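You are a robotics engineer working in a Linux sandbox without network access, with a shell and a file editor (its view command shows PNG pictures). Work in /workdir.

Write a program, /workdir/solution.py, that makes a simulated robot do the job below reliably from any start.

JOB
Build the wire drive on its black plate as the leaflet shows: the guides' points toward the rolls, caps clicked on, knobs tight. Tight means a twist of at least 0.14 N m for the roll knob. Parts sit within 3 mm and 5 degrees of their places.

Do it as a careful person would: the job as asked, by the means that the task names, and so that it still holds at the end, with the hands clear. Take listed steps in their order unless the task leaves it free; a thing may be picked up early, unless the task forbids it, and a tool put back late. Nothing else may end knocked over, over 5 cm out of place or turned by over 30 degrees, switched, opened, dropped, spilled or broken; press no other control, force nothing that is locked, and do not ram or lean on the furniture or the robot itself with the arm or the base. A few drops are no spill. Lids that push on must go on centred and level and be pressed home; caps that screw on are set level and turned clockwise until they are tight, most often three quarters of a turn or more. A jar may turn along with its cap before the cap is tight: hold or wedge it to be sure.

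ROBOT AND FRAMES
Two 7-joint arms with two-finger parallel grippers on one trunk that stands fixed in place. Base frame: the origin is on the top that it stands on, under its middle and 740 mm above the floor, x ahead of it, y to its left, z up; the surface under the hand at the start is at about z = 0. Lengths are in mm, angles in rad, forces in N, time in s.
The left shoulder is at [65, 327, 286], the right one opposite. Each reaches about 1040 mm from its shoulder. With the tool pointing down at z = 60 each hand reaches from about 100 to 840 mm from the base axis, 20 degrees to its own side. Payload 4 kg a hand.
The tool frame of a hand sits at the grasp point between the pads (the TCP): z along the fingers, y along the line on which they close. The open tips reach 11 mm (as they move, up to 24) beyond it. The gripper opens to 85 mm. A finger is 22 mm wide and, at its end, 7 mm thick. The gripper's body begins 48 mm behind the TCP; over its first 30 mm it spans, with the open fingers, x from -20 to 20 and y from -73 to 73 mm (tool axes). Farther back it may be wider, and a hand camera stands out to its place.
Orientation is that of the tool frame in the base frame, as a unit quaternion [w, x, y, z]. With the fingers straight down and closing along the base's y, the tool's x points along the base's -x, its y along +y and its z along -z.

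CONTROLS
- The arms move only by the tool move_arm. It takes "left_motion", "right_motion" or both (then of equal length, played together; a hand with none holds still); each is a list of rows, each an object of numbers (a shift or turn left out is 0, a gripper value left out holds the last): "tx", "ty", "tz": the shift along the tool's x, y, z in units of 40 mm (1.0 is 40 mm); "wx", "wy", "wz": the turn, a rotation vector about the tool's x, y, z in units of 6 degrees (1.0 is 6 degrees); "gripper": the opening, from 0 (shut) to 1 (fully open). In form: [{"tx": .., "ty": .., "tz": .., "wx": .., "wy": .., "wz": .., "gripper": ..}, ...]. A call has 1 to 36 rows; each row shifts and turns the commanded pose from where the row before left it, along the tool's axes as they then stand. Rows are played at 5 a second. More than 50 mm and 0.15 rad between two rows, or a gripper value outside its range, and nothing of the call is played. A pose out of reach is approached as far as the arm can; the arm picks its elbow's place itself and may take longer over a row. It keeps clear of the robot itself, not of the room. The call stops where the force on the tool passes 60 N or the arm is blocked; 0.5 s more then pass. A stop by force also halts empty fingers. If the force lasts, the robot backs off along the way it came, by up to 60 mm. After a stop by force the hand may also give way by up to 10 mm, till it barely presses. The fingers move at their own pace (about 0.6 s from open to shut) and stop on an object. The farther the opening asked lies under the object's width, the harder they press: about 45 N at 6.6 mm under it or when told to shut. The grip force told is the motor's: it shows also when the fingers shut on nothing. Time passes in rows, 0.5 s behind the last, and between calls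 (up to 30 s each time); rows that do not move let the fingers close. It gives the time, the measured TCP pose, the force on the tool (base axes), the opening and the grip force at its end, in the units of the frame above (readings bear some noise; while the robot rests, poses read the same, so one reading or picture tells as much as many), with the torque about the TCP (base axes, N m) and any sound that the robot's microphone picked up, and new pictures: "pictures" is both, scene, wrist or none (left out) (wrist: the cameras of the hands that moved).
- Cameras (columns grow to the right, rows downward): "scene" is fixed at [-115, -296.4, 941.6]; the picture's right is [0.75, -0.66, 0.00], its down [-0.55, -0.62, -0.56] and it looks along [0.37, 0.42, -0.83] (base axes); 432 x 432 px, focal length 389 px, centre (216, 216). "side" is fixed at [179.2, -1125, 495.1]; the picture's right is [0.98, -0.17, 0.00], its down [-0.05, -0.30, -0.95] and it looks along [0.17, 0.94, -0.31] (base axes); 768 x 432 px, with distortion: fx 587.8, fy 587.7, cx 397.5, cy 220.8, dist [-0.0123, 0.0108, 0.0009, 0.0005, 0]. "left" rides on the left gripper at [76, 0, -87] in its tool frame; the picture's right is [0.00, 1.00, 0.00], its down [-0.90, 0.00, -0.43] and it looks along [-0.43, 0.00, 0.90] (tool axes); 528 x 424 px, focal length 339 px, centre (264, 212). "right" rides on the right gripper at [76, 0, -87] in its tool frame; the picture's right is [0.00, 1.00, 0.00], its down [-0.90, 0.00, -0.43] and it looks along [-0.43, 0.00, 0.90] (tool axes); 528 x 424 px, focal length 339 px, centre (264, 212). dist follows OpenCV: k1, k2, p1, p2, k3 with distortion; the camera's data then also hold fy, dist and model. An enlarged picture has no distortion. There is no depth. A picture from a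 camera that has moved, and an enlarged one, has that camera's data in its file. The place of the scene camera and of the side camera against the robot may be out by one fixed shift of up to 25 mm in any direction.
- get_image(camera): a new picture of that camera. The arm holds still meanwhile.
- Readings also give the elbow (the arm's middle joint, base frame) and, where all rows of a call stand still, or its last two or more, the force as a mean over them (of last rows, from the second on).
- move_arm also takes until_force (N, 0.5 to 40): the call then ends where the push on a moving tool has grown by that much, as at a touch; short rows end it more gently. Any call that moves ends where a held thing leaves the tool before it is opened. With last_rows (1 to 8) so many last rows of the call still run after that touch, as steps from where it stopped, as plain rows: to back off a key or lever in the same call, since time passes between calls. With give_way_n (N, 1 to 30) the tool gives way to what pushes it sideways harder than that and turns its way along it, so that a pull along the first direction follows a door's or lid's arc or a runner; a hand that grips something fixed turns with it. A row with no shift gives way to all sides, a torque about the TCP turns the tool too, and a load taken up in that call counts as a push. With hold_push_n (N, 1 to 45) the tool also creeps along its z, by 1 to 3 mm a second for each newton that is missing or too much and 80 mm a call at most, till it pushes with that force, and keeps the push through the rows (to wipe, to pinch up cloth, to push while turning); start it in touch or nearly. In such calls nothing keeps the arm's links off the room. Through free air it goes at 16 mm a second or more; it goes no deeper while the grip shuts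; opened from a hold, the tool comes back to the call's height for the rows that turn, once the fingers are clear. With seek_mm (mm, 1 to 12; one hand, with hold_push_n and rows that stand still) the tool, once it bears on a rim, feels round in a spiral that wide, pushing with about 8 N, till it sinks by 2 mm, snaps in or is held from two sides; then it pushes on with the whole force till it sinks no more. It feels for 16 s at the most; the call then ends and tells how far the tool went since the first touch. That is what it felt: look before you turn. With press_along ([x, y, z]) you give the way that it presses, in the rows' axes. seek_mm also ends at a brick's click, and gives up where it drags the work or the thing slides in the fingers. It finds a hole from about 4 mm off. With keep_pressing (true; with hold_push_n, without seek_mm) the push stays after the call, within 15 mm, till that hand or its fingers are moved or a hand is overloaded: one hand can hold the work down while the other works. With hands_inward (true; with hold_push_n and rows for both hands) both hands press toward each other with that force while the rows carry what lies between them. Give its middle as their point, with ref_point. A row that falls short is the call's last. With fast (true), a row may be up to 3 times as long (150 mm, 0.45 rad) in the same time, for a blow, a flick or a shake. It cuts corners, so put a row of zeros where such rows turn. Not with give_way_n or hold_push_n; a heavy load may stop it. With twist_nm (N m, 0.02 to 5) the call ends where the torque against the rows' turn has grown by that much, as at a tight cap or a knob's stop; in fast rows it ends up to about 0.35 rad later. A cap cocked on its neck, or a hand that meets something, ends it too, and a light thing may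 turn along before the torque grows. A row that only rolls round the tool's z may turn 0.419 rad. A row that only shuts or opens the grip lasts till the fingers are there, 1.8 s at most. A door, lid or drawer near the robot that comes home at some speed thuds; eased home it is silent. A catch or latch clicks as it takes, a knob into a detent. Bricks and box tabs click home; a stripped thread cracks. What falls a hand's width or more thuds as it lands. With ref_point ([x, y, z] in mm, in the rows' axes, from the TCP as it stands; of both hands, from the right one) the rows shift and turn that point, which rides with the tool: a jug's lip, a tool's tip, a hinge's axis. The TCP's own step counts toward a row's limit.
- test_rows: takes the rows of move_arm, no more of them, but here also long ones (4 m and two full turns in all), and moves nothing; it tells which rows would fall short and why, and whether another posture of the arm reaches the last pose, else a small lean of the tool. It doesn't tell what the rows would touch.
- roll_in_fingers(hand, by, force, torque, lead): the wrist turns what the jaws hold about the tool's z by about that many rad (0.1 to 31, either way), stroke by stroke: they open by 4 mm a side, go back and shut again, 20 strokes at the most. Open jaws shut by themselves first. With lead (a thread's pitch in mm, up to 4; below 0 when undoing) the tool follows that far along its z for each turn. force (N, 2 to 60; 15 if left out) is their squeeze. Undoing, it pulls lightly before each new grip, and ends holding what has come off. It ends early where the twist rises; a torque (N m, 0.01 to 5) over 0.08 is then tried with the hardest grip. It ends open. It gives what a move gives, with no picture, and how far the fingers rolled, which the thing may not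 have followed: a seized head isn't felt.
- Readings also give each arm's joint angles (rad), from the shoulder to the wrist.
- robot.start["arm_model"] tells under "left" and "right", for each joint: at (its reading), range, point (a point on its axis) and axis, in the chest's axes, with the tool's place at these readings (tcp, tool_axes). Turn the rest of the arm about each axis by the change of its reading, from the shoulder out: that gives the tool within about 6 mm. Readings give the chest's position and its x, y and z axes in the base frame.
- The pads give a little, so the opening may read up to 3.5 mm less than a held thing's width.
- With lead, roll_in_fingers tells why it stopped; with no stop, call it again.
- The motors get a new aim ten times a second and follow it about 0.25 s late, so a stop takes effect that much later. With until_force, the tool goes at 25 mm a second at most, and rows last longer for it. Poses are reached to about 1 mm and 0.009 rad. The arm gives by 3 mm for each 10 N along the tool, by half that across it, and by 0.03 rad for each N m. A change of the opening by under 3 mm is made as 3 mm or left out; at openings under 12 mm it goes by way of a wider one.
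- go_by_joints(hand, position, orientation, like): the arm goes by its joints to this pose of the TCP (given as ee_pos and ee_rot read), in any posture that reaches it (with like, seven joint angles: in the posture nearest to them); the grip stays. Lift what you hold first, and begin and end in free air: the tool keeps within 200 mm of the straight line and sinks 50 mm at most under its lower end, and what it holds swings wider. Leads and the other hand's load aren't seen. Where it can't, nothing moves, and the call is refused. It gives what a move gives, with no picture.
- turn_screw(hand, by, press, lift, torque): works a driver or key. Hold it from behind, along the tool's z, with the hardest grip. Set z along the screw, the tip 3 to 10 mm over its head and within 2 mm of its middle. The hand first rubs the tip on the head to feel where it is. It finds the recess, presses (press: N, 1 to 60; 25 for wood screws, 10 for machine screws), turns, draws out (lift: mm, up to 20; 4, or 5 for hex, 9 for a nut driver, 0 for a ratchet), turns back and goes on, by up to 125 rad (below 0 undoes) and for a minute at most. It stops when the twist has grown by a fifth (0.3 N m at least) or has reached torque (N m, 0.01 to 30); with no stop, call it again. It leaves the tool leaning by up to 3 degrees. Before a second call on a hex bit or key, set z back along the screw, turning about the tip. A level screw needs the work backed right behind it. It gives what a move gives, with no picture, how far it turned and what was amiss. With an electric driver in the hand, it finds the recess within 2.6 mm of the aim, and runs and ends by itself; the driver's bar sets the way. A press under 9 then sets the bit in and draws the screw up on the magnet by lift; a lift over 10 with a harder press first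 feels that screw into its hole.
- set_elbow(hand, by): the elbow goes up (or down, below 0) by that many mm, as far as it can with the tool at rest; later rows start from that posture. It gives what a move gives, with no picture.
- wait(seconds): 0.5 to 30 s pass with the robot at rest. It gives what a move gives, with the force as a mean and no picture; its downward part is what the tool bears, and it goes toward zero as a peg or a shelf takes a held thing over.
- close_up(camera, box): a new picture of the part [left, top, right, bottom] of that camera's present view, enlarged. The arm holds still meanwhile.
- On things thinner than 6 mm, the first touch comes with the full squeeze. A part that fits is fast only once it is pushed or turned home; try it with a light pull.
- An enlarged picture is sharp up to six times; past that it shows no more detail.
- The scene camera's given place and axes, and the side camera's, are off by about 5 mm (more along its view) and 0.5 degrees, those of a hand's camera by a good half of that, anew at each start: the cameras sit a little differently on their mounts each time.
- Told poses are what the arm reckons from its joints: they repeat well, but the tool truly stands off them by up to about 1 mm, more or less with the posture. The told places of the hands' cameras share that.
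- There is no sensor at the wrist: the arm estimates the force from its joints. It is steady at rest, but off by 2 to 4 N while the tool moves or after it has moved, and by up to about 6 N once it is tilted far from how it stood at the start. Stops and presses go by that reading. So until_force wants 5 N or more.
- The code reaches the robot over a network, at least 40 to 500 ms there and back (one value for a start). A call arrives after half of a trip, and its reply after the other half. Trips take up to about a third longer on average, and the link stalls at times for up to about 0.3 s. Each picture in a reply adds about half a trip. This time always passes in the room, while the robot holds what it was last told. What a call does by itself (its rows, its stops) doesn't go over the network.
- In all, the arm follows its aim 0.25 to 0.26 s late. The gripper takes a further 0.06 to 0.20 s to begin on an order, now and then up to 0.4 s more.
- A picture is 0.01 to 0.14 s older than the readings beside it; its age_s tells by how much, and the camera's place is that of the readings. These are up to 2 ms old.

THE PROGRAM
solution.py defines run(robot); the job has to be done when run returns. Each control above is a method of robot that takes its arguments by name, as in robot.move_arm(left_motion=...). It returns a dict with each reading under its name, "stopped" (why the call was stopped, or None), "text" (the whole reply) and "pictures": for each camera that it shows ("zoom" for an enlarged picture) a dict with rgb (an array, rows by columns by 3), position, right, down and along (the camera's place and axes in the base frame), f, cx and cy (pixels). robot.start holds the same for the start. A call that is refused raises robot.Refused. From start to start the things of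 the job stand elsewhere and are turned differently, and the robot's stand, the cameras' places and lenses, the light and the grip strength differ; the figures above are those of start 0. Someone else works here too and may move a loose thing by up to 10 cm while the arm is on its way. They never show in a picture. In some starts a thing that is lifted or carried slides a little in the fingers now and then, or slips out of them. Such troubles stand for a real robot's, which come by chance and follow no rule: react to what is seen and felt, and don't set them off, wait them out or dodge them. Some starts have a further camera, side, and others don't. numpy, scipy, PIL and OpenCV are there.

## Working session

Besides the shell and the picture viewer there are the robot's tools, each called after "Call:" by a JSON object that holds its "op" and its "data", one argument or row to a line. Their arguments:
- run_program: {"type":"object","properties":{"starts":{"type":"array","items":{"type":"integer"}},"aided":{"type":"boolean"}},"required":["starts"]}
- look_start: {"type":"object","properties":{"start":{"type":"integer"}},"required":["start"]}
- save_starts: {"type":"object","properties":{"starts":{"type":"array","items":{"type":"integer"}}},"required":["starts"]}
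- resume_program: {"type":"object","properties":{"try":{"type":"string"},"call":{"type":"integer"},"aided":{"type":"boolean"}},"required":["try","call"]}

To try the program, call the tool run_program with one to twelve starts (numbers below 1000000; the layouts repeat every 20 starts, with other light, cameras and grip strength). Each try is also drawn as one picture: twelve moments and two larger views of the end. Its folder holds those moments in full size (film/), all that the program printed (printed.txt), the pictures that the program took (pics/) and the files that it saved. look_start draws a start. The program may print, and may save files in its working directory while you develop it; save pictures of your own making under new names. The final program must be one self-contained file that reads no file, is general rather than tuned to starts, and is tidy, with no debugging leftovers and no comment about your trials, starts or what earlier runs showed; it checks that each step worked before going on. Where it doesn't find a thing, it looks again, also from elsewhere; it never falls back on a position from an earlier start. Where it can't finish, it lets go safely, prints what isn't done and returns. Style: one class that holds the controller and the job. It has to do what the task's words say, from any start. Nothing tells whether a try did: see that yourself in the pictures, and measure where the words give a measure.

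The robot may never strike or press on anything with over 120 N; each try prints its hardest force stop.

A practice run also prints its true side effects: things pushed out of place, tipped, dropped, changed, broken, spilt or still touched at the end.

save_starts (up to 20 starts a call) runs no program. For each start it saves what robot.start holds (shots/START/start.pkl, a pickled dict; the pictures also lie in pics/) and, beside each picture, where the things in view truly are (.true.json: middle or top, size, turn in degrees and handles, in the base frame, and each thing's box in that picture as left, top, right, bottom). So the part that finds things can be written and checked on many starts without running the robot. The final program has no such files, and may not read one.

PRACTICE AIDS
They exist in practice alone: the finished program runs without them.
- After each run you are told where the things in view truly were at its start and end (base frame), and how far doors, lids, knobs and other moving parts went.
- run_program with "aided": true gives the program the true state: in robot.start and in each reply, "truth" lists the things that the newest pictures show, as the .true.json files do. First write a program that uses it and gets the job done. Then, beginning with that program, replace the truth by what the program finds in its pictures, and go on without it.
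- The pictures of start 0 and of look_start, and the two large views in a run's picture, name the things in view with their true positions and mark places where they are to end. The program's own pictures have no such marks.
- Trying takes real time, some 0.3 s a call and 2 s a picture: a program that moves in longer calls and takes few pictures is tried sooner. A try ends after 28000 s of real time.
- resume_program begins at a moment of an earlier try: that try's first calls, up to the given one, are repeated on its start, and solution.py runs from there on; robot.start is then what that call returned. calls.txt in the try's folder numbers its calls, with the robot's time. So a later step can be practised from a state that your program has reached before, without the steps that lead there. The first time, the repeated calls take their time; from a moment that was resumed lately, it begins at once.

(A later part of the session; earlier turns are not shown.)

```bash
cd /workdir; sed -n 1,420p src/b_vision.py
```

```text
# ---------------------------------------------------------------- pictures

def camera_axes(picture):
    return Rotation.from_matrix(np.array([picture["right"], picture["down"], picture["along"]]).T).as_matrix()


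def project(view, points):
    """The pixels at which these points show."""
    local = (np.asarray(points, float) - view.origin) @ view.axes
    return view.centre + view.f * local[..., :2] / np.maximum(local[..., 2:], 1.0)


def cast(view, pixels, height):
    """Where the rays through these pixels meet the level plane at this height."""
    flat = (np.asarray(pixels, float) - view.centre) / view.f
    rays = np.concatenate([flat, np.ones(flat.shape[:-1] + (1,))], -1) @ view.axes.T
    return view.origin + rays * (height - view.origin[2]) / np.minimum(rays[..., 2:], -0.05)


def remounted(view, mount):
    """The view with its camera shifted (mm) and turned (rad) in its own axes."""
    return SimpleNamespace(**{**vars(view), "origin": view.origin + view.axes @ mount[:3],
                              "axes": view.axes @ Rotation.from_rotvec(mount[3:]).as_matrix()})


def reframed(view, origin, axes):
    """The view in the frame that has this origin and these axes."""
    return SimpleNamespace(**{**vars(view), "origin": (view.origin - origin) @ axes, "axes": axes.T @ view.axes})


def lookup(image, pixels):
    """The image's values at these pixels, zero outside of it."""
    u, v = np.floor(pixels[..., 0]).astype(int), np.floor(pixels[..., 1]).astype(int)
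    inside = (u >= 0) & (u < image.shape[1]) & (v >= 0) & (v < image.shape[0])
    values = image[np.where(inside, v, 0), np.where(inside, u, 0)]
    return values * (inside if image.ndim == 2 else inside[..., None])


def shadow_of(view, *solids):
    """Mask of the pixels that convex solids, given by their corners, cover."""
    mask = np.zeros(view.rgb.shape[:2], np.uint8)
    for corners in solids:
        if ((corners - view.origin) @ view.axes[:, 2]).max() > 10:
            pixels = np.clip(project(view, corners) - 0.5, -3e4, 3e4)
            cv2.fillConvexPoly(mask, cv2.convexHull(np.round(pixels * 8).astype(np.int32)), 1, shift=3)
    return mask > 0


def grown(mask, pixels):
    size = 2 * max(1, int(round(pixels))) + 1
    return cv2.dilate(mask.astype(np.uint8), cv2.getStructuringElement(cv2.MORPH_ELLIPSE, (size, size))) > 0


def colour_masks(view):
    """Sorts the pixels by colour, against the table top's colour in this very picture."""
    log = np.log(cv2.GaussianBlur(view.rgb.astype(np.float32), (0, 0), 0.7) + 8)
    warm, tan, light = log[..., 0] - log[..., 1], log[..., 1] - log[..., 2], log.mean(2)
    table = (tan > 0.16) & (tan < 0.6) & (warm > -0.03) & (warm < 0.33) & (light > 4.1)
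    if table.sum() < 500:
        table = np.ones_like(table)
    for spread in (0.15, 0.08):
        near = np.hypot(warm - np.median(warm[table]), tan - np.median(tan[table])) < spread
        table = table & near if (table & near).any() else table
    warm, tan, light = (x - np.median(x[table]) for x in (warm, tan, light))
    golden = (abs(warm) < 0.28) & (tan > 0.11)
    masks = {
        "table": (np.hypot(warm, tan) < 0.095) & (light > -0.9),
        "green": (warm < -0.35) & (tan > -0.15),
        "blue": (warm < -0.12) & (tan < -0.42),
        "red": (warm > 0.35) & (tan < 0.05 + 0.25 * warm),
        "orange": (warm > 0.28) & (tan > 0.05 + 0.25 * warm),
        "yellow": golden & (tan > 0.42 - 0.35 * light),
        "brass": golden & (tan < 0.42 - 0.35 * light),
    }
    vivid = masks["green"] | masks["blue"] | masks["red"]
    halo = grown(cv2.morphologyEx(vivid.astype(np.uint8), cv2.MORPH_OPEN, np.ones((3, 3))), 2)
    grey = ((tan < -0.075) | (light < -0.9)) & (abs(warm + 0.07) < 0.25) & (tan < 0.25) & ~halo
    gleam = cv2.morphologyEx(light, cv2.MORPH_TOPHAT, np.ones((45, 45))) * (grey & (light > -0.2))
    white = gleam > np.maximum(0.13, 0.4 * ndimage.maximum_filter(gleam, 35))
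    slope = np.linalg.norm([cv2.Sobel(log, -1, *order) / 8 for order in ((1, 0), (0, 1))], axis=(0, 3))
    return SimpleNamespace(light=light, slope=slope, grey=grey, white=white, **masks)


def blobs(mask):
    """The mask's patches, with their holes filled."""
    solid = ndimage.binary_fill_holes(cv2.morphologyEx(mask.astype(np.uint8), cv2.MORPH_CLOSE, np.ones((3, 3))))
    solid = cv2.morphologyEx(solid.astype(np.uint8), cv2.MORPH_OPEN, np.ones((3, 3)))
    count, labels, stats, _ = cv2.connectedComponentsWithStats(solid, connectivity=4)
    return [labels == label for label in range(1, count) if stats[label, cv2.CC_STAT_AREA] > 40]


def middle_of(mask):
    moments = cv2.moments(mask.astype(np.uint8), True)
    return np.array([moments["m10"], moments["m01"]]) / max(moments["m00"], 1) + 0.5


def outline_of(view, name, spot):
    """The pixels that show a standing part's colour."""
    if name == "middle guide":  # only its top is white: its sides mirror the table
        return shadow_of(view, cylinder_corners(spot + 40.5 * UP, 7.4, 1.5))
    return shadow_of(view, *(cylinder_corners(spot, *cylinder) for cylinder in KINDS[name].body))


def match_part(view, blob, name):
    """Where a part of this kind would stand to give this patch, and how well it would (0 to 1)."""
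    colours, middle = view.colours, middle_of(blob)
    spot = cast(view, middle, 0.4 * KINDS[name].body[-1][1]) * [1, 1, 0]
    scale = scale_at(view, spot)
    for _ in range(3):
        outline = outline_of(view, name, spot)
        seen = outline & ~view.hidden
        if not seen.any():
            return spot, 0.0
        spot = spot + cast(view, middle, 0) - cast(view, middle_of(seen), 0)
    rim = grown(outline, 9 * scale) & ~grown(outline, 3 * scale) & ~view.hidden
    whole_border = grown(blob, 1) & grown(~blob, 1)
    border = whole_border & ~grown(view.hidden, 2)
    light, brass = np.median(colours.light[blob]), colours.brass & (name in GUIDES)
    points = brass[shadow_of(view, cylinder_corners(spot + 14 * UP, 20, 6))].sum() / scale ** 2
    telling = {"knob": light < -0.6, "roll gear": light > -1.3, "middle guide": 5 < points < 220}.get(name, True)
    if not (telling and rim.any() and border.any()) or np.percentile(colours.slope[border], 35) < 0.03:
        return spot, 0.0
    overlap, around = (blob & seen).sum() / (blob | seen).sum(), (colours.table | brass)[rim].mean()
    return spot, overlap * min(1.0, around / 0.7) * (border.sum() / whole_border.sum()) ** 0.5


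def stands_out(view, blob, scale):
    """Whether a patch, whatever its shape, is a thing of its own on the table."""
    rim = grown(blob, 10 * scale) & ~grown(blob, 5 * scale) & ~view.hidden
    sharp = np.percentile(view.colours.slope[grown(blob, 1) & grown(~blob, 1)], 50) > 0.05
    return sharp and blob.sum() > 150 * scale ** 2 and view.colours.table[rim].sum() > 0.75 * rim.sum()


def loose_parts(view, sought):
    """The parts on the table in a view: (kind, spot, score) for each; the kind that is sought may lie any way up."""
    found, best = [], []
    for colour in sorted({kind.colour for kind in KINDS.values()}):
        names = [name for name in KINDS if KINDS[name].colour == colour]
        for blob, name in itertools.product(blobs(getattr(view.colours, colour) & ~view.hidden), names):
            middle = cast(view, middle_of(blob), 12) * [1, 1, 0]
            scale, far = scale_at(view, middle), np.linalg.norm((middle - view.origin)[:2])
            if view.origin[2] > 0.75 * far and 90 < blob.sum() / scale ** 2 < 4500:
                spot, score = match_part(view, blob, name)
                if name == sought and score < 0.72 and stands_out(view, blob, scale):
                    spot, score = middle, max(score, 0.51)
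                found.append((name, spot, score))
    for name, spot, score in sorted(found, key=lambda candidate: -candidate[2]):
        if score > 0.5 and all(np.linalg.norm(spot - other[1]) > 28 for other in best):
            best.append((name, spot, score))
    return best


def find_plate(views):
    """The plate's rough frame, from its dark top and white arrow, or None."""
    step = 2.0
    xs, ys = np.arange(40, 720, step), np.arange(-480, 480, step)
    grid = np.stack([*np.meshgrid(xs, ys), np.full((len(ys), len(xs)), PLATE_TOP)], -1)
    dark, seen, light = (np.zeros(grid.shape[:2], np.float32) for _ in range(3))
    for view in views:
        pixels, free = project(view, grid), ~view.fingers
        dark += lookup(view.colours.grey & (view.colours.light < -0.25) & free, pixels)
        light += lookup(view.colours.light * free, pixels)
        seen += lookup(free, pixels)
    evidence, light = (2 * dark - seen) / np.maximum(seen, 1), light / np.maximum(seen, 1)
    local = np.stack(np.meshgrid(*[np.arange(-75, 76) * step] * 2), -1)
    best = (0.0, None)
    for yaw in range(0, 180, 2):
        outside = (abs(local @ turned("z", yaw)[:2, :2]) - [100, 70]).max(-1)
        inner, rim = outside < 0, (outside > 0) & (outside < 22)
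        match = cv2.filter2D(evidence, -1, (inner / inner.sum() - rim / rim.sum()).astype(np.float32))
        row, column = np.unravel_index(match.argmax(), match.shape)
        if match[row, column] > best[0]:
            best = (match[row, column], (xs[column], ys[row], yaw))
    if best[0] < 0.7:
        return None
    x, y, yaw = best[1]
    light = ndimage.maximum_filter(light, 5)
    arrow = np.array([(u, ARROW[0][1]) for u in range(44, 76, 2)])

    def arrow_light(angle):
        return lookup(light, (arrow @ turned("z", angle)[:2, :2].T + [x - xs[0], y - ys[0]]) / step + 0.5).mean()

    return np.array([x, y, PLATE_TOP, wrapped(max((yaw, yaw + 180), key=arrow_light))])


def find_leaflet(views, plate):
    """The leaflet's frame: origin in the middle of its lower edge, y away from its reader."""
    half, back, top = LEAFLET
    slope = np.array([0, back, top]) / np.hypot(back, top)
    paper = [(u, 0, 0) + slope * s for u in np.linspace(4 - half, half - 4, 30) for s in (3, 6)]
    paper += [(u * (half - 4), 0, 0) + slope * s for u in (-1, 1) for s in range(15, 200, 15)]
    table = [(u, -v, 0) for u in np.linspace(-half, half, 30) for v in (4, 9)]
    table += [(u * (half + 6), 0, 0) + slope * s for u in (-1, 1) for s in range(0, 50, 4)]
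    maps = []
    for view in views:
        white = view.colours.grey & (view.colours.light > -0.3)
        contrast = (white.astype(np.float32) - view.colours.table) * ~view.fingers
        maps.append(cv2.GaussianBlur(contrast, (0, 0), 1.5))
    points, signs = np.array(paper + table), np.r_[np.ones(len(paper)), -np.ones(len(table))]
    best = np.array([*placed(plate, [0, 165, 0])[:2], plate[3]])
    for steps, counts in (((7, 14, 2.5), (11, 7, 6)), ((2, 3, 0.6), (4, 5, 4))):
        shifts = np.array(list(itertools.product(*(np.arange(-n, n + 1) * s for s, n in zip(steps[:2], counts)))))
        options = []
        for yaw in best[2] + np.arange(-counts[2], counts[2] + 1) * steps[2]:
            spots = points @ turned("z", yaw).T + np.c_[best[:2] + shifts, np.zeros(len(shifts))][:, None]
            score = sum(lookup(m, project(view, spots)) @ signs for m, view in zip(maps, views))
            options.append((score.max(), *(best[:2] + shifts[score.argmax()]), yaw))
        best = np.array(max(options)[1:])
    return np.array([*best[:2], 0.0, best[2]])


# ------------------------------------------------- fitting edges to pictures
# An edge model takes the camera's place in the thing's own frame and gives
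# points on the edges that show from there, with the edges' directions.

def line(start, end, count, trim=0.12):
    start, end = np.array(start, float), np.array(end, float)
    points = start + np.linspace(trim, 1 - trim, count)[:, None] * (end - start)
    return points, np.tile(unit(end - start), (count, 1))


def polygon(corners, z, counts, trim=0.12):
    ends = zip(corners, [*corners[1:], corners[0]], itertools.cycle(counts))
    return [line((*a, z), (*b, z), count, trim) for a, b, count in ends]


def arc(radius, z, count, middle=0.0, span=360.0):
    angles = np.radians(middle + span * ((np.arange(count) + 0.5) / count - 0.5))
    c, s, zero = np.cos(angles), np.sin(angles), np.zeros(count)
    return np.c_[radius * c, radius * s, zero + z], np.c_[-s, c, zero]


def lip(radius, z, bevel, count, eye):
    """A top's chamfered edge (bevel below 0 in a bore): the chamfer's middle where it shows."""
    points, directions = arc(1.0, 0.0, count)
    shown = 0.25 + 0.25 * np.sign(bevel) * points @ unit(eye * [1, 1, 0])
    return points * (radius + shown * bevel)[:, None] + np.outer(z - shown * abs(bevel), UP), directions


def rounded(edge, radius, eye):
    """The outline of a rod of this radius round an edge that runs anticlockwise."""
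    points, directions = edge
    return points + radius * unit(np.cross(directions, eye - points)), directions


def flanks(radius, low, high, eye, count):
    """The two straight sides of an upright cylinder."""
    spread = np.degrees(np.arccos(min(1.0, radius / max(np.linalg.norm(eye[:2]), 1e-6))))
    feet = [turned("z", heading(eye) + side * spread)[:, 0] * radius for side in (-1, 1)]
    return [line(foot + low * UP, foot + high * UP, count) for foot in feet]


def plate_edges(eye):
    """The plate's arrow and its rounded rim."""
    edges = polygon(ARROW, 0.3, (6, 2, 10, 2, 10, 2, 6), 0.25)
    corners = [(95.9, -65.9), (95.9, 65.9), (-95.9, 65.9), (-95.9, -65.9)]
    for points, directions in polygon(corners, -3.8, (22, 30), 0.04):
        facing = np.cross(directions[0], UP) @ (eye - points[0]) > 0
        edges.append(rounded((points - facing * 4.55 * UP, directions), 4.1, eye))
    return edges


def block_edges(name, eye):
    """The edges of a guide's block, which are rounded by 1 mm, but for the stretches that its brass may hide."""
    half, edges = np.array([KINDS[name].width / 2, KINDS[name].width / 2 - 1, 20]), []
    for k, *signs in itertools.product(range(3), (1, -1), (1, -1)):
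        along, *faces = np.roll(np.eye(3), -k, 0) * np.c_[[1, *signs]]
        middle = 21 * UP + sum(faces) * half
        facing = [(eye - middle) @ face > 0 for face in faces]
        points, directions = line(middle - along * half, middle + along * half, 20 if k == 2 else 12, 0.05)
        outward = unit(sum(faces) if all(facing) else np.cross(along, eye - middle))
        clear = abs(points[:, 2] - 17.5) > 7
        if middle[2] < 20 and eye[2] > 1:
            clear = (abs((points - middle) @ along) > 0.65 * half[k]) & (middle[0] >= 0)
        if any(facing) and not (all(facing) and k == 2):
            edges.append((points[clear] + outward * np.sign(outward @ sum(faces)), directions[clear]))
    return edges


def brass_edges(name, eye):
    """The flanks of a guide's brass cones, and the rim where one leaves the block."""
    aside, edges = unit(np.cross([1, 0, 0], eye - 17 * UP)), []
    for cone in GUIDES[name]:
        start, root = cone[0]
        if eye[0] * np.sign(start) > -25:
            edges += [line(*([x, 0, 17] + side * radius * aside for x, radius in cone), 8) for side in (1, -1)]
        if eye[0] * np.sign(start) > 25 and abs(start) < 10:
            points, directions = arc(root, start, 10, heading((eye - 17 * UP)[1:]), 120)
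            edges.append((np.roll(points, 1, 1) + 17 * UP, np.roll(directions, 1, 1)))
    return edges


def whole_edges(name, eye):
    """A part's edges together with those of a guide's brass."""
    return part_edges(name, eye) + (brass_edges(name, eye) if name in GUIDES else [])


def round_edges(name, eye):
    """The rims and sides of a round part from any side: what its body doesn't hide, evenly spread as they show."""
    body, bore, edges, low = KINDS[name].body, BORES.get(name), [], 0
    for radius, top in body:
        edges += [arc(radius - 0.3, z, int(6 * radius)) for z in (low, top) if z in (0, top)]
        edges += flanks(radius, low, top, eye, top - low)
        low = top
    for z in (0,) if name == "cap" else (0, low):
        edges += [arc(bore, z, 60)] if bore else polygon(SQUARE, z, (12,))
    if name.endswith("gear"):  # wherever the teeth stand, they give lines along the rim and toward the axis
        (radius, top), outward = body[0], arc(1.0, 0, 70)[0]
        edges += [(outward * (radius - 1.4) + z * UP, outward) for z in (0, top)]
        edges += [(outward * radius + z * UP, 0 * outward + UP) for z in (2.5, 7.5)]
    points, directions = (np.vstack(column) for column in zip(*edges))
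    rays = unit(eye - points)
    x, y, z = (points[:, None] + rays[:, None] * np.arange(1.0, 45, 2)[:, None]).T
    hidden = np.any([(np.hypot(x, y) < radius - 0.4) & (z > 0) & (z < top) for radius, top in body], axis=(0, 1))
    cells = np.round(rays[~hidden] @ null_space([eye]) * np.linalg.norm(eye) / 1.5)
    spread = np.unique(cells, axis=0, return_index=True)[1]
    return [(points[~hidden][spread], directions[~hidden][spread])]


def fallen_edges(name, rest, eye):
    """The edges of a part that has fallen over."""
    axes = turned("y", rest.tilt) @ turned("z", rest.twist)
    edges = (whole_edges if name in GUIDES else round_edges)(name, (eye - rest.foot) @ axes)
    return [(points @ axes.T + rest.foot, directions @ axes.T) for points, directions in edges]


def part_edges(name, eye):
    """The edges that show best on an upright part: its rims, its bore and its sides."""
    near = heading(eye)
    if name.endswith("gear"):
        bore = polygon(SQUARE, 24, (14,)) if name == "drive gear" else [lip(BORES[name], 24, -0.5, 50, eye)]
        return [*bore, lip(10.48, 24, 0.5, 40, eye), *flanks(11, 12, 23, eye, 6)]
    if name.endswith("roll"):
        return [lip(19.53, 13, 0.5, 60, eye), lip(11.8, 13, -0.5, 40, eye), arc(20, 0.5, 20, near, 120)]
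    if name == "cap":
        return [rounded(arc(11.3, 12.8, 44, near + 180, 190), 2.2, eye), arc(13.4, 0.2, 36, near, 150)]
    if name == "knob":
        return [arc(3.3, 27.7, 30), arc(12.05, 27.6, 50), arc(13.9, 0.4, 26, near, 140)]
    return block_edges(name, eye)


def pose_axes(pose):
    """The axes of a thing's pose (x, y, z, yaw, tilt about x, tilt about y)."""
    return turned("x", pose[4]) @ turned("y", pose[5]) @ turned("z", pose[3])


def edge_points(view, model, pose):
    edges = model((view.origin - pose[:3]) @ pose_axes(pose))
    return tuple(np.vstack(column) for column in zip(*edges))


def traced(view, edges, pose):
    """The pixels of a thing's edge points, and the edges' normals there."""
    axes = pose_axes(pose)
    pixels = project(view, edges[0] @ axes.T + pose[:3])
    along = unit(project(view, (edges[0] + 0.1 * edges[1]) @ axes.T + pose[:3]) - pixels)
    return pixels, np.c_[-along[:, 1], along[:, 0]]


def scale_at(view, point):
    """Pixels for each mm at this point."""
    return view.f / ((point[:3] - view.origin) @ view.axes[:, 2])


def smoothed(view, pixels):
    return cv2.GaussianBlur(np.log(view.rgb.astype(np.float32) + 14), (0, 0), max(pixels, 0.7))


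def nearest_edges(image, pixels, normals, reach):
    """How far along each normal the clearest edge lies, and how clear it is."""
    offsets = np.linspace(-reach, reach, 41)
    samples = (pixels[:, None] + normals[:, None] * offsets[:, None] - 0.5).astype(np.float32)
    profile = cv2.remap(image, samples[..., 0], samples[..., 1], cv2.INTER_LINEAR, borderMode=cv2.BORDER_REPLICATE)
    gap = int(np.clip(round(10 / reach), 1, 5))
    slope = np.linalg.norm(profile[:, 2 * gap:] - profile[:, :-2 * gap], axis=2) / (gap * reach / 10)
    offsets = offsets[gap:-gap]
    peak = (slope * np.exp(-0.5 * (offsets / reach) ** 2)).argmax(1)
    height = slope[np.arange(len(peak)), peak]
    crest = np.maximum(slope - 0.8 * height[:, None], 0) * (abs(offsets - offsets[peak, None]) < 0.4 * reach)
    inside = ((pixels > 3) & (pixels < np.array(image.shape[1::-1]) - 3)).all(1)
    height = height * inside * (peak > 0) * (peak < len(offsets) - 1)
    return (crest * offsets).sum(1) / (crest.sum(1) + 1e-9), height


def fit_edges(views, model, guess, spread, reaches, blur):
    """Fits a thing's pose to its edges in the views.

    guess and spread hold the pose's six numbers and may go on with six for the
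    camera's mount; a spread of zero holds a number fixed. Gives the numbers and the
    share of the edge points in sight that the pictures bear out.
    """
    guess, spread = (np.r_[x, np.zeros(12 - len(x))] for x in (guess, spread))
    free, state = np.flatnonzero(spread), guess.copy()
    images = [smoothed(view, blur * scale_at(view, guess)) for view in views]

    def misfit(numbers, matches):
        return np.concatenate([((traced(remounted(view, numbers[6:]), edges, numbers)[0] - found) * normals).sum(1)
                               / scale for view, edges, found, normals, scale in matches])

    for reach in reaches:
        matches, weights, in_sight = [], [], 0
        for view, image in zip(views, images):
            seen_from, scale = remounted(view, state[6:]), scale_at(view, state)
            edges = edge_points(seen_from, model, state)
            pixels, normals = traced(seen_from, edges, state)
            offsets, clear = nearest_edges(image, pixels, normals, max(reach * scale, 2.0))
            visible = lookup(~view.fingers, pixels)
            in_sight += visible.sum()
            clear = clear * max(1.0, blur * scale) * visible
            matches.append((view, edges, pixels + normals * offsets[:, None], normals, scale))
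            weights.append(np.where(clear > 0.025, clear / (clear + 0.05), 0))
        weights, noise = np.concatenate(weights), reach / 4
        for _ in range(3):
            errors = misfit(state, matches)
            slopes = np.stack([(misfit(state + np.eye(12)[k] * spread[k] * 1e-3, matches) - errors) * 1e3
                               for k in free], 1)
            trust = weights / (1 + (errors / noise) ** 2) / (4 * noise) ** 2
            pull = slopes.T @ (trust * errors) + (state - guess)[free] / spread[free]
            state[free] -= spread[free] * np.linalg.solve(slopes.T * trust @ slopes + np.eye(len(free)), pull)
```

```bash
cd /workdir; sed -n 420,560p src/b_vision.py
```

```text
            state[free] -= spread[free] * np.linalg.solve(slopes.T * trust @ slopes + np.eye(len(free)), pull)
    borne_out = (abs(misfit(state, matches)) < 0.45) & (weights > 0)
    return state, borne_out.sum() / max(in_sight, 0.3 * len(weights))


def level_grid(reach, step):
    """Level shifts, about step apart, up to reach in x and y."""
    ranges = [np.linspace(-limit, limit, 2 * int(limit / step) + 1) for limit in reach]
    return np.array(list(itertools.product(*ranges, [0])))


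def edge_strengths(view, model, poses, shifts):
    """For each pose and shift: how clear an edge (0 to 1) the picture has along each of a thing's edge points."""
    scale = scale_at(view, poses[0])
    image = smoothed(view, 0.45 * scale)
    dx, dy = (cv2.Sobel(image, -1, *order) * ~view.fingers[..., None] * scale / 8 for order in ((1, 0), (0, 1)))
    tensor = np.stack([(dx * dx).sum(2), (dx * dy).sum(2), (dy * dy).sum(2)], -1)
    for pose in poses:
        edges = edge_points(view, model, pose)
        normals = traced(view, edges, pose)[1]
        values = lookup(tensor, project(view, edges[0] @ pose_axes(pose).T + pose[:3] + shifts[:, None]))
        across = np.maximum((values * np.c_[normals[:, 0] ** 2, 2 * normals.prod(1), normals[:, 1] ** 2]).sum(-1), 0)
        along = np.maximum(values[..., 0] + values[..., 2] - across, 0)
        strength = np.maximum(np.sqrt(across) - np.sqrt(along), 0)
        yield strength / (strength + 0.15)


def clearness(view, model, pose, reach):
    """How clear (0 to 1) a thing's edges show at this pose, or up to reach beside it."""
    return next(edge_strengths(view, model, [pose], level_grid((reach, reach), 0.3))).mean(1).max()


def search_edges(view, model, poses, reach, step=0.6):
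    """The pose, of these shifted level by up to reach, that lays a thing's edges best on the picture."""
    shifts = level_grid(reach, step)
    scores = np.array([strengths.mean(1) for strengths in edge_strengths(view, model, poses, shifts)])
    pose, shift = np.unravel_index(scores.argmax(), scores.shape)
    return poses[pose] + np.r_[shifts[shift], 0, 0, 0]


def find_on_plate(views, name, plate):
    """The spot on the plate where the views show a loose part, standing or lying, or None."""
    spots, scores = placed(plate, level_grid((100, 70), 1.5)), []
    for tilt, period in ((0, KINDS[name].period), (90, 360)):
        model = partial(fallen_edges, name, leaning_rest(name, tilt)._replace(twist=tilt))
        poses = [np.r_[plate[:3], yaw, 0, 0] for yaw in range(0, period or 1, 12)]
        scores.append([[(clear - 0.2).sum(1) for clear in edge_strengths(view, model, poses, spots - plate[:3])]
                       for view in views])
    scores = np.maximum(np.hstack(scores), 0).sum(0).max(0)
    best = spots[scores.argmax()]
    return best if scores.max() > 1.3 * scores[np.linalg.norm(spots - best, axis=1) > 20].max() + 12 else None


def fit_part(view, model, guess, spread):
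    """Fits a part's pose to an enlarged picture."""
    pose, share = fit_edges([view], model, guess, spread, (1.5, 0.9, 0.6, 0.6), 0.15)
    return pose[:6], share


def measure_standing(view, name, spot):
    """The pose of a part that stands near this spot, and the share of its edges that show."""
    model, period = partial(whole_edges, name), KINDS[name].period
    poses = [np.r_[spot, yaw, 0, 0] for yaw in range(0, period or 1, 6)]
    pose, share = fit_part(view, model, search_edges(view, model, poses, (15, 15)), [2, 2, 0.5, 5 * (period > 0)])
    if name == "cap":  # upside down, it has the same outline but shows its bore
        share *= clearness(view, lambda eye: [arc(BORES[name], 15, 30)], pose, 1.8) < 0.3
    return pose, share


def measure_fallen(view, name, spot):
    """The pose of a guide that lies near this spot, how it rests, and the share of its edges that show."""
    poses, options = [np.r_[spot, yaw, 0, 0] for yaw in range(0, 360, 6)], []
    for rest in fallen_rests(name):
        model = partial(fallen_edges, name, rest)
        pose, share = fit_part(view, model, search_edges(view, model, poses, (15, 15), 0.9), [2, 2, 0.5, 5])
        options.append((pose, rest, share))
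    return max(options, key=lambda option: option[2])


def measure_tumbled(view, name, spot):
    """The pose of a round part near this spot, whichever way up it is, how it rests, and how much speaks for it."""
    options = []
    for tilt in (0, 30, 45, 60, 75, 90) + (() if name.endswith("roll") else (105, 120, 135, 150, 180)):
        rest, loose = leaning_rest(name, tilt), 5 * (tilt % 180 > 0)
        model = partial(fallen_edges, name, rest)
        poses = [np.r_[spot, yaw, 0, 0] for yaw in range(0, 360 if loose else 90, 8)]
        guess = search_edges(view, model, poses, (15, 15), 0.9)
        pose, share = fit_edges([view], model, guess, [2, 2, 4, 5, loose, loose], (2.2, 1.5, 0.9, 0.6, 0.6), 0.15)
        evidence = (next(edge_strengths(view, model, [pose], np.zeros((1, 3)))) - 0.1).sum() * share
        axis, foot = (pose_axes(pose) @ vector for vector in (turned("y", tilt)[:, 2], rest.foot))
        if loose:
            pose[3], tilt = heading(axis), np.degrees(np.arccos(axis[2]))
        rest = Rest(tilt, 0.0, (foot + (pose[2] - spot[2]) * UP) @ turned("z", pose[3]))
        options.append((pose[:6], rest, evidence * (1 if abs(wrapped(tilt, 90)) < 6 else 0.85)))
    return max(options, key=lambda option: option[2])


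def identify(view, name, spot):
    """The kind, pose and rest of the part near this spot, which was taken for this kind, or None."""
    alike = [other for other in KINDS if KINDS[other].colour == KINDS[name].colour]
    name, pose, share = max(((name, *measure_standing(view, name, spot)) for name in alike), key=lambda r: r[2])
    if name in GUIDES and share < 0.85:
        *fallen, fallen_share = measure_fallen(view, name, spot)
        if fallen_share > max(share + 0.08, 0.75):
            return name, *fallen
    elif share < 0.8:
        other, *tumbled, evidence = max(((name, *measure_tumbled(view, name, spot)) for name in alike),
                                        key=lambda r: r[3])
        if evidence > (14 if other.endswith("gear") else 28) and (tumbled[1].tilt > 20 or share < 0.62):
            return other, *tumbled
    return (name, pose, STANDING) if share > (0.75 if name in GUIDES else 0.62) else None


def measure_held(view, name, gripped):
    """The pose of a part in the fingers, in a view in the upright hand's frame: as gripped, slid down or tipped."""
    model, twist, up = partial(whole_edges, name), 4 * (name == "drive gear"), pose_axes(gripped)[:, 2]
    pose, share = fit_part(view, model, gripped, [1, 1, 0.3, twist, 0, 0.3])
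    lower = [gripped - np.r_[drop * up, 0, 0, 0] for drop in np.arange(1.5, 15, 0.75)]
    slid, slid_share = fit_part(view, model, search_edges(view, model, lower, (0, 0.6)), [0.15, 0.5, 2, twist, 0, 1])
    stayed = abs(pose[0] - gripped[0]) < 1.2 and share > slid_share - 0.15
    if not stayed and share < slid_share + 0.15:
        pose, share = slid, slid_share
    if share < 0.7:
        pivot = (KINDS[name].tips[0] + 5) * up
        askew = [gripped + np.r_[pivot - turned("y", tilt) @ pivot, 0, 0, tilt] for tilt in range(-36, 37, 3)]
        tipped = fit_part(view, model, search_edges(view, model, askew, (6, 0.6)), [1, 0.5, 1.5, twist, 0, 3])
        if tipped[1] > max(share + 0.15, 0.75):
            return tipped
    return pose, share


def measure_at_home(view, name, foot, yaw):
    """The pose of a part that should sit on this spot, and the share of its edges that show."""
    model = partial(part_edges, name)
    guess = search_edges(view, model, [np.r_[foot, yaw, 0, 0]], (1.8, 1.8))
    pose, share = fit_part(view, model, guess, [1, 1, 0.7, 3 * (KINDS[name].period > 0)])
    if KINDS[name].period == 360:  # turned about, a guide's block looks the same but its brass doesn't
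        brass = partial(brass_edges, name)
        share *= clearness(view, brass, pose, 0.6) > clearness(view, brass, pose + [0, 0, 0, 180, 0, 0], 0.6)
    return pose, share
```

```bash
cd /workdir; sed -n 1,370p src/c_job.py
```

```text
# ------------------------------------------------------------------ the job

class WireDriveBuilder:
    """The robot, what is known of the table, and the steps of the job.

    A step that fails raises RuntimeError with the reason.
    """

    def __init__(self, robot):
        self.robot = robot
        self.reading = robot.start
        self.plate = self.leaflet = None  # frames (x, y, z, yaw)
        self.loose = []                   # the parts seen on the table
        self.duds = []                    # the spots where a closer look found no part
        self.sought = None                # the kind that has gone astray, and may lie any way up
        self.barred = []                  # (hand, pose) where taking a part or putting it down has failed
        self.built = []                   # the places that are filled
        self.hand = None                  # the hand at work; the other one is parked
        self.hold = None
        self.unsettled = None             # the place on which a part may have been left, not home
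        self.sounds = ""                  # what was heard while the latest part went in
        self.mount = {hand: np.zeros(6) for hand in SIDES}
        self.camera = {}                  # each hand camera's axes in the tool's frame
        self.lever = {}                   # and its place from the TCP, in its own axes
        for hand in SIDES:
            picture, (at, axes) = robot.start["pictures"][hand], self.tool(hand)
            self.camera[hand] = axes.T @ camera_axes(picture)
            self.lever[hand] = (picture["position"] - at) @ camera_axes(picture)

    # ---- readings

    def tool(self, hand=None):
        """The TCP and the tool's axes."""
        at, rotation = (self.reading[f"{hand or self.hand}_ee_{key}"] for key in ("pos", "rot"))
        return np.array(at, float), Rotation.from_quat(np.roll(rotation, -1)).as_matrix()

    def pose(self):
        """The working hand's pose; the last joint tells how its yaw is wound."""
        at, axes = self.tool()
        yaw = heading(axes[:, 1]) - 90
        pose = Pose(at, yaw, heading((turned("z", -yaw) @ -axes[:, 2])[[2, 0]]))
        winding = 180 - np.degrees(self.reading[self.hand + "_joint angles"][6])
        wound = heading(wrist_of(self.hand, pose)) + SIDES[self.hand] * winding
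        return pose._replace(yaw=wound + wrapped(yaw - wound))

    def opening(self):
        return self.reading[self.hand + "_width"]

    # ---- room to move

    def fittings(self):
        """What stands on the plate, as upright cylinders (foot, radius, height): parts, bare shafts and sockets."""
        for place in PLACES:
            foot, body = placed(self.plate, place.foot), KINDS[place.kind].body
            if place in self.built:
                yield from ((foot, *cylinder) for cylinder in body)
            elif place.foot[2] == 0:
                yield foot, body[0][0] + 3 if place.kind in GUIDES else 6, place.entry

    def distances(self, points, skip=None):
        """How far each point is from the nearest thing on the table."""
        things = list(self.fittings())
        for part in self.loose:
            kind = KINDS[part.name]
            bulk = 23 if part.name in GUIDES else 2 * kind.reach if part.rest.tilt else 0
            if part is not skip:
                things += [(part.spot, *cylinder) for cylinder in (*kind.body, (kind.reach, bulk))]
        posts = np.array([*ROBOT_FEET, *((x, y, radius, z + top) for (x, y, z), radius, top in things)])
        aside = [np.hypot(points[:, :1] - posts[:, 0], points[:, 1:2] - posts[:, 1]) - posts[:, 2]]
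        above = [points[:, 2:] - posts[:, 3]]
        local = (points - self.plate[:3]) @ turned("z", self.plate[3])
        aside.append((abs(local) - HOUSING[1])[:, :2].max(1, keepdims=True))
        above.append(local[:, 2:] - HOUSING[1][2])
        radius, level, end = MOTOR
        aside.append(abs(local[:, 1:2]) - end + 60 * (local[:, 1:2] < 0))
        above.append(np.hypot(local[:, :1], np.maximum(local[:, 2:] - level, 0)) - radius)
        half, back, top = LEAFLET
        x, y, z = ((points - self.leaflet[:3]) @ turned("z", self.leaflet[3])).T[..., None]
        aside.append(np.maximum(abs(x) - half, y - 1.45 * back) - 3)
        above.append(np.maximum((z * back - y * top) / np.hypot(back, top), z - top) - 3)
        aside, above = np.hstack(aside), np.hstack(above)
        outside = np.hypot(np.maximum(aside, 0), np.maximum(above, 0))
        return (outside + np.minimum(np.maximum(aside, above), 0)).min(1)

    def room(self, poses, opening, skip=None, laden=False):
        """The least gap that the hand, and if laden its part, leaves at any of these poses."""
        balls = hand_balls(opening)
        if laden:
            reach = KINDS[self.hold.name].reach
            up = tool_axes(0, self.hold.lean)[2]
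            rim = cylinder_corners(np.zeros(3), reach - 5, 0)[::2] @ tool_axes(0, self.hold.lean)
            balls = np.vstack([balls, np.c_[self.hold.foot + rim + 5 * up, np.full(len(rim), 5)]])
        centres = np.vstack([pose.at + balls[:, :3] @ tool_axes(pose.yaw, pose.lean).T for pose in poses])
        behind_leaflet = self.leaflet[0] + 1.6 * LEAFLET[1] - centres[:, 0]
        gaps = np.min([self.distances(centres, skip), centres[:, 2] + 12, behind_leaflet], axis=0)
        return (gaps - np.tile(balls[:, 3], len(poses))).min()

    def slack(self, hand, pose):
        """How easily a hand gets down to this pose; below zero if it can't, or has failed there before."""
        if any(hand == failed and much_the_same(pose, other) for failed, other in self.barred):
            return -1.0
        return min(ease(hand, pose), ease(hand, raised(pose, HOVER)))

    # ---- moving

    def rows(self, path):
        """The rows of move_arm that lead along a path from where the hand is."""
        at, axes = self.tool()
        rows = []
        for pose in path:
            goal = tool_axes(pose.yaw, pose.lean)
            step = np.r_[(pose.at - at) @ axes / 40, Rotation.from_matrix(axes.T @ goal).as_rotvec(degrees=True) / 6]
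            rows.append(dict(zip(("tx", "ty", "tz", "wx", "wy", "wz"), step.tolist())))
            at, axes = pose.at, goal
        return rows

    def play(self, rows, **options):
        self.reading = self.robot.move_arm(**{self.hand + "_motion": rows}, **options)
        self.sounds += self.reading.get("heard") or ""

    def follow(self, path, **options):
        """Plays a path and lets the arm settle; tells whether it got to the end."""
        for first in range(0, len(path), 34):
            self.play(self.rows(path[first:first + 34]) + [{"tz": 0}] * 2, **options)
            if self.reading["stopped"] or "out of reach" in self.reading["text"]:
                break
        return not self.reading["stopped"] and np.linalg.norm(self.tool()[0] - path[-1].at) < 8

    def glide(self, goal, **options):
        return self.follow(in_steps([self.pose(), goal]), **options)

    def creep(self, pose, start, end):
        """Goes in short rows from one height over a pose to another; tells whether nothing was in the way."""
        count = min(int(abs(end - start) / 0.8), 34)
        return self.follow([raised(pose, z) for z in np.linspace(start, end, count + 1)[1:]], until_force=5)

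    def set_opening(self, width):
        self.play([{"gripper": float(np.clip(width / 85, 0, 1))}])

    def swing(self, goal):
        """Goes by the joints, high over the table, and arrives with the elbow up."""
        if self.pose().at[2] < HIGH - 20:
            self.glide(lifted(self.hand, self.pose(), HIGH))
        goal, side = lifted(self.hand, goal, HIGH), SIDES[self.hand]
        azimuth = heading(wrist_of(self.hand, goal))
        like = np.radians([-side * azimuth, 10, 0, 95, 0, 75, 180 - side * (goal.yaw - azimuth)])
        orientation = np.roll(Rotation.from_matrix(tool_axes(goal.yaw, goal.lean)).as_quat(), 1)
        try:
            self.reading = self.robot.go_by_joints(hand=self.hand, position=goal.at.tolist(),
                                                   orientation=orientation.tolist(), like=like.tolist())
        except self.robot.Refused:
            self.follow(route(self.hand, self.pose(), goal, HIGH))

    def way_to(self, goal):
        """The lowest route to the goal that keeps clear of things."""
        start = self.pose()
        room = partial(self.room, opening=self.opening(), laden=self.hold is not None)
        wanted = min(15, room([start]) - 1, room([goal]) - 1)
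        routes = [route(self.hand, start, goal, height) for height in (0, 130, 165, 210, 270, HIGH)]
        return max(routes, key=lambda path: min(wanted, room(in_between([start, *path]))))

    def travel(self, goal):
        """Takes the hand through free air to the goal; tells whether it got there."""
        across = turned("z", heading(wrist_of(self.hand, self.pose())))[:, 1]
        if self.pose().at[2] > HIGH - 20:
            self.swing(goal)
        elif abs(across @ (self.reading[self.hand + "_elbow"] - SHOULDER[self.hand])) > 90:
            self.reading = self.robot.set_elbow(hand=self.hand, by=200)
        if self.follow(self.way_to(goal)):
            return True
        if self.reading["stopped"]:
            return False
        self.swing(goal)
        return self.follow(self.way_to(goal))

    def park(self):
        self.swing(Pose(np.array([250.0, 540.0 * SIDES[self.hand], HIGH]), 180.0 * SIDES[self.hand], 0.0))

    def use(self, hand):
        if hand != self.hand:
            self.park()
            self.hand = hand

    # ---- looking

    def view_of(self, picture):
        """A picture with its camera's corrected place and a mask of the fingers."""
        at, tool = self.tool()
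        axes = camera_axes(picture)
        view = SimpleNamespace(rgb=picture["rgb"], origin=at + axes @ self.lever[self.hand], axes=axes,
                               f=picture["f"], centre=np.array([picture["cx"], picture["cy"]], float))
        view = remounted(view, self.mount[self.hand])
        view.fingers = shadow_of(view, *(solid @ tool.T + at for solid in finger_solids(self.opening() - 1.5)))
        return view

    def look(self):
        """A picture of the hand's camera; what it shows goes into the list of loose parts."""
        view = self.view_of(self.robot.get_image(camera=self.hand)["pictures"][self.hand])
        view.fingers = grown(view.fingers, 2 if self.mount[self.hand].any() else 14)
        if self.hold:
            at, axes = self.tool()
            view.fingers |= shadow_of(view, held_corners(self.hold, 3) @ axes.T + at)
        view.colours = colour_masks(view)
        if self.leaflet is not None:
            self.take_stock(view)
        return view

    def zoom(self, view, point, span):
        """An enlarged picture, about span mm high, round this point of the present view."""
        size = np.array(view.rgb.shape[1::-1], float)
        half = size / np.clip(size[1] / (span * scale_at(view, point)), 1.2, 6) / 2
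        middle = np.clip(project(view, point), half, size - half)
        box = np.r_[middle - half, middle + half].tolist()
        return self.view_of(self.robot.close_up(camera=self.hand, box=box)["pictures"]["zoom"])

    def view_pose(self, point, distance, yaw, lean):
        """The hand's pose that has this point straight ahead of its camera."""
        ahead = self.camera[self.hand] @ (self.lever[self.hand] + [0, 0, distance])
        return Pose(point - tool_axes(yaw, lean) @ ahead, yaw, lean)

    def hidden_in(self, view):
        """Mask of the pixels in which the work, the leaflet or the robot hides the table."""
        half, back, top = LEAFLET
        radius, level, end = MOTOR
        motor = cylinder_corners(np.array([0, level, 0]), radius, end)[:, [0, 2, 1]]
        leaflet = [(x, y, z) for x in (-half, half) for y, z in ((0, 0), (back, top), (1.4 * back, 0))]
        solids = [placed(self.plate, box_corners(*HOUSING) * 1.02), placed(self.plate, motor),
                  placed(self.leaflet, leaflet)]
        for place in self.built:
            kind = KINDS[place.kind]
            solids.append(cylinder_corners(placed(self.plate, place.foot), kind.reach, kind.body[-1][1]))
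        for x, y, radius, top in ROBOT_FEET:
            solids.append(cylinder_corners(np.array([x, y, 0]), radius, min(top, view.origin[2] - 40)))
        hidden = view.fingers | grown(shadow_of(view, *solids), 2)
        hidden[[0, -1]] = hidden[:, [0, -1]] = True
        return hidden

    def take_stock(self, view):
        """Drops from the list the parts that a view shows to be gone, and adds those that it shows."""
        view.hidden = self.hidden_in(view)
        for part in list(self.loose):
            outline = outline_of(view, part.name, part.spot)
            if outline.any() and not view.hidden[outline].any():
                zone = grown(outline, min(part.error * scale_at(view, part.spot), 30))
                if (view.hidden | ~view.colours.table)[zone].sum() < 0.2 * outline.sum():
                    self.forget(part)
        for name, foot, score in loose_parts(view, self.sought):
            misled = score < 0.75 and any(np.linalg.norm(foot - spot) < 25 for spot in self.duds)
            if misled or not (-70 < foot[0] < 760 and abs(foot[1]) < 720):
                continue
            error = 0.012 * np.linalg.norm(foot - view.origin) / score ** 3
            part = next((p for p in self.loose if np.linalg.norm(p.spot - foot) < 28), None)
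            if part is None:
                part = new_part(name, foot, error)
                self.loose.append(part)
            elif error < part.error or np.linalg.norm(part.spot - foot) > error + part.error + 4:
                part.spot, part.error = foot, error
            part.votes[name] += 1 / error
            part.name = part.votes.most_common(1)[0][0]

    def forget(self, part):
        """Drops a part from the list, with whatever else is listed on its spot."""
        self.loose = [other for other in self.loose if np.linalg.norm(other.spot - part.spot) > 20]

    def note(self, part):
        self.forget(part)
        self.loose.append(part)

    def scan(self, x, y, yaw):
        """A picture from high above this spot."""
        self.swing(self.view_pose(np.array([x, y, 0.0]), 460, yaw, 25))
        self.play([{"gripper": 1}] * 2)
        return self.look()

    def survey(self):
        """Finds the plate, the leaflet and the parts, and learns how the cameras sit."""
        for self.hand in SIDES:
            self.glide(raised(self.pose(), 70))
            self.park()
        views = {hand: [] for hand in SIDES}
        for spots in SCANS:
            for hand, side in reversed(SIDES.items()):
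                self.use(hand)
                views[hand] += [self.scan(x, side * y, side * yaw) for x, y, yaw in spots]
            self.plate = find_plate(sum(views.values(), []))
            if self.plate is not None:
                break
        else:
            raise RuntimeError("the plate is nowhere to be seen")
        self.leaflet = find_leaflet(sum(views.values(), []), self.plate)
        for hand in SIDES:
            self.use(hand)
            self.calibrate()
        self.loose = []
        for hand in SIDES:
            for view in views[hand]:
                self.take_stock(remounted(view, self.mount[hand]))

    def circle_plate(self):
        """Pictures of the plate from all sides."""
        views = []
        for yaw in yaws_for(self.hand, self.plate[:3], 90, self.plate[3] + 45)[::SIDES[self.hand]]:
            aside = 40 if len(views) % 2 else -40
            pose = Pose(self.plate[:3] + turned("z", yaw) @ [12, aside, 160], yaw, 0.0)
            if ease(self.hand, pose) > 0 and self.travel(pose):
                self.reading = self.robot.wait(seconds=0.5)
                views.append(self.look())
        if len(views) < 2:
            raise RuntimeError(f"the {self.hand} hand can't get round the plate")
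        return views

    def calibrate(self):
        """Sees the plate from all sides, which tells its place apart from the camera's mount."""
        views = self.circle_plate()
        spread = [10, 10, 0, 5, 0, 0, 3, 3, 3, 0.01, 0.01, 0.01]
        state, share = fit_edges(views, plate_edges, self.plate, spread, (9, 6, 4, 2.5, 1.5, 1), 0.2)
        if share < 0.45:
            raise RuntimeError("the plate doesn't look as it should")
        self.plate, self.mount[self.hand] = state[:4], state[6:]

    # ---- picking up

    def in_sight(self, part, hand, pose):
        """Whether nothing stands between a part and the camera of a hand at this pose."""
        eye = pose.at + tool_axes(pose.yaw, pose.lean) @ self.camera[hand] @ self.lever[hand]
        rim = part.spot + KINDS[part.name].body[0][0] * unit((eye - part.spot) * [1, 1, 0])
        return self.distances(np.linspace(rim, eye, 16)[1:8], part).min() > 0

    def grip_at(self, part, hand, yaw, lean):
        """The grip on a part from this side, or None; where room is short, it opens less and takes it higher up."""
        kind, (tilt, twist), options = KINDS[part.name], attitude(part, yaw), []
        width, heights = kind.width + 2 * (part.name in GUIDES and abs(wrapped(twist, 180)) > 45), kind.tips
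        if part.rest.tilt and part.name not in GUIDES:
            radius, top = max(kind.body, key=lambda cylinder: cylinder[0] ** 2 * cylinder[1])
            width, heights = 2 * radius, [top / 2 - 6] * 2
        for tips, play in zip(heights, (10, 5)):
            pose = grip_pose(on_axis(part, tips + 6) - 6 * UP, width, yaw, lean)
            slack = self.slack(hand, pose)
            if slack < 0:
                break
            room = self.room([raised(pose, z) for z in (0, 15, 35, HOVER)], width + play, part)
            merit = 7 * min(room, 2.5) + min(room, 9) + min(slack, 60) / 15 - 1.2 * (10 - play) - part.error / 10
            merit -= np.linalg.norm(wrist_of(hand, pose)[:2]) / 400 + 8 * (lean != 0) + 3 * (lean < 0) + abs(lean) / 5
            merit -= min(abs(yaw - self.pose().yaw), 60) / 60 if hand == self.hand else 1
            merit -= abs(wrapped(lean - tilt) - np.clip(wrapped(lean - tilt), *STEEPEST))
            merit -= 4 * (part.yaw is None and not self.in_sight(part, hand, raised(pose, HOVER)))
            if room > -2:
                options.append(Grip(merit, part, hand, pose, width, width + play))
            if room > 2.5:
                break
        return best_of(options)

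    def grip_on(self, part, hands=SIDES):
        """The best grip on a part, or None; the hand leans only where it has to."""
        step, first, best = 15, 0, None
        if part.name in GUIDES and part.yaw is not None:
            step, first = 180 if part.rest.tilt else 90, part.yaw
        elif part.rest.tilt % 180:
            step, first = 180, part.yaw
        for lean in LEANS:
            best = best_of([best] + [self.grip_at(part, hand, yaw, lean) for hand in hands
                                     for yaw in yaws_for(hand, part.spot, step, first)])
            if best and best.merit > 19:
                break
        return best

    def inspect(self, part):
        """Measures the part under the hand; tells whether there is one."""
```

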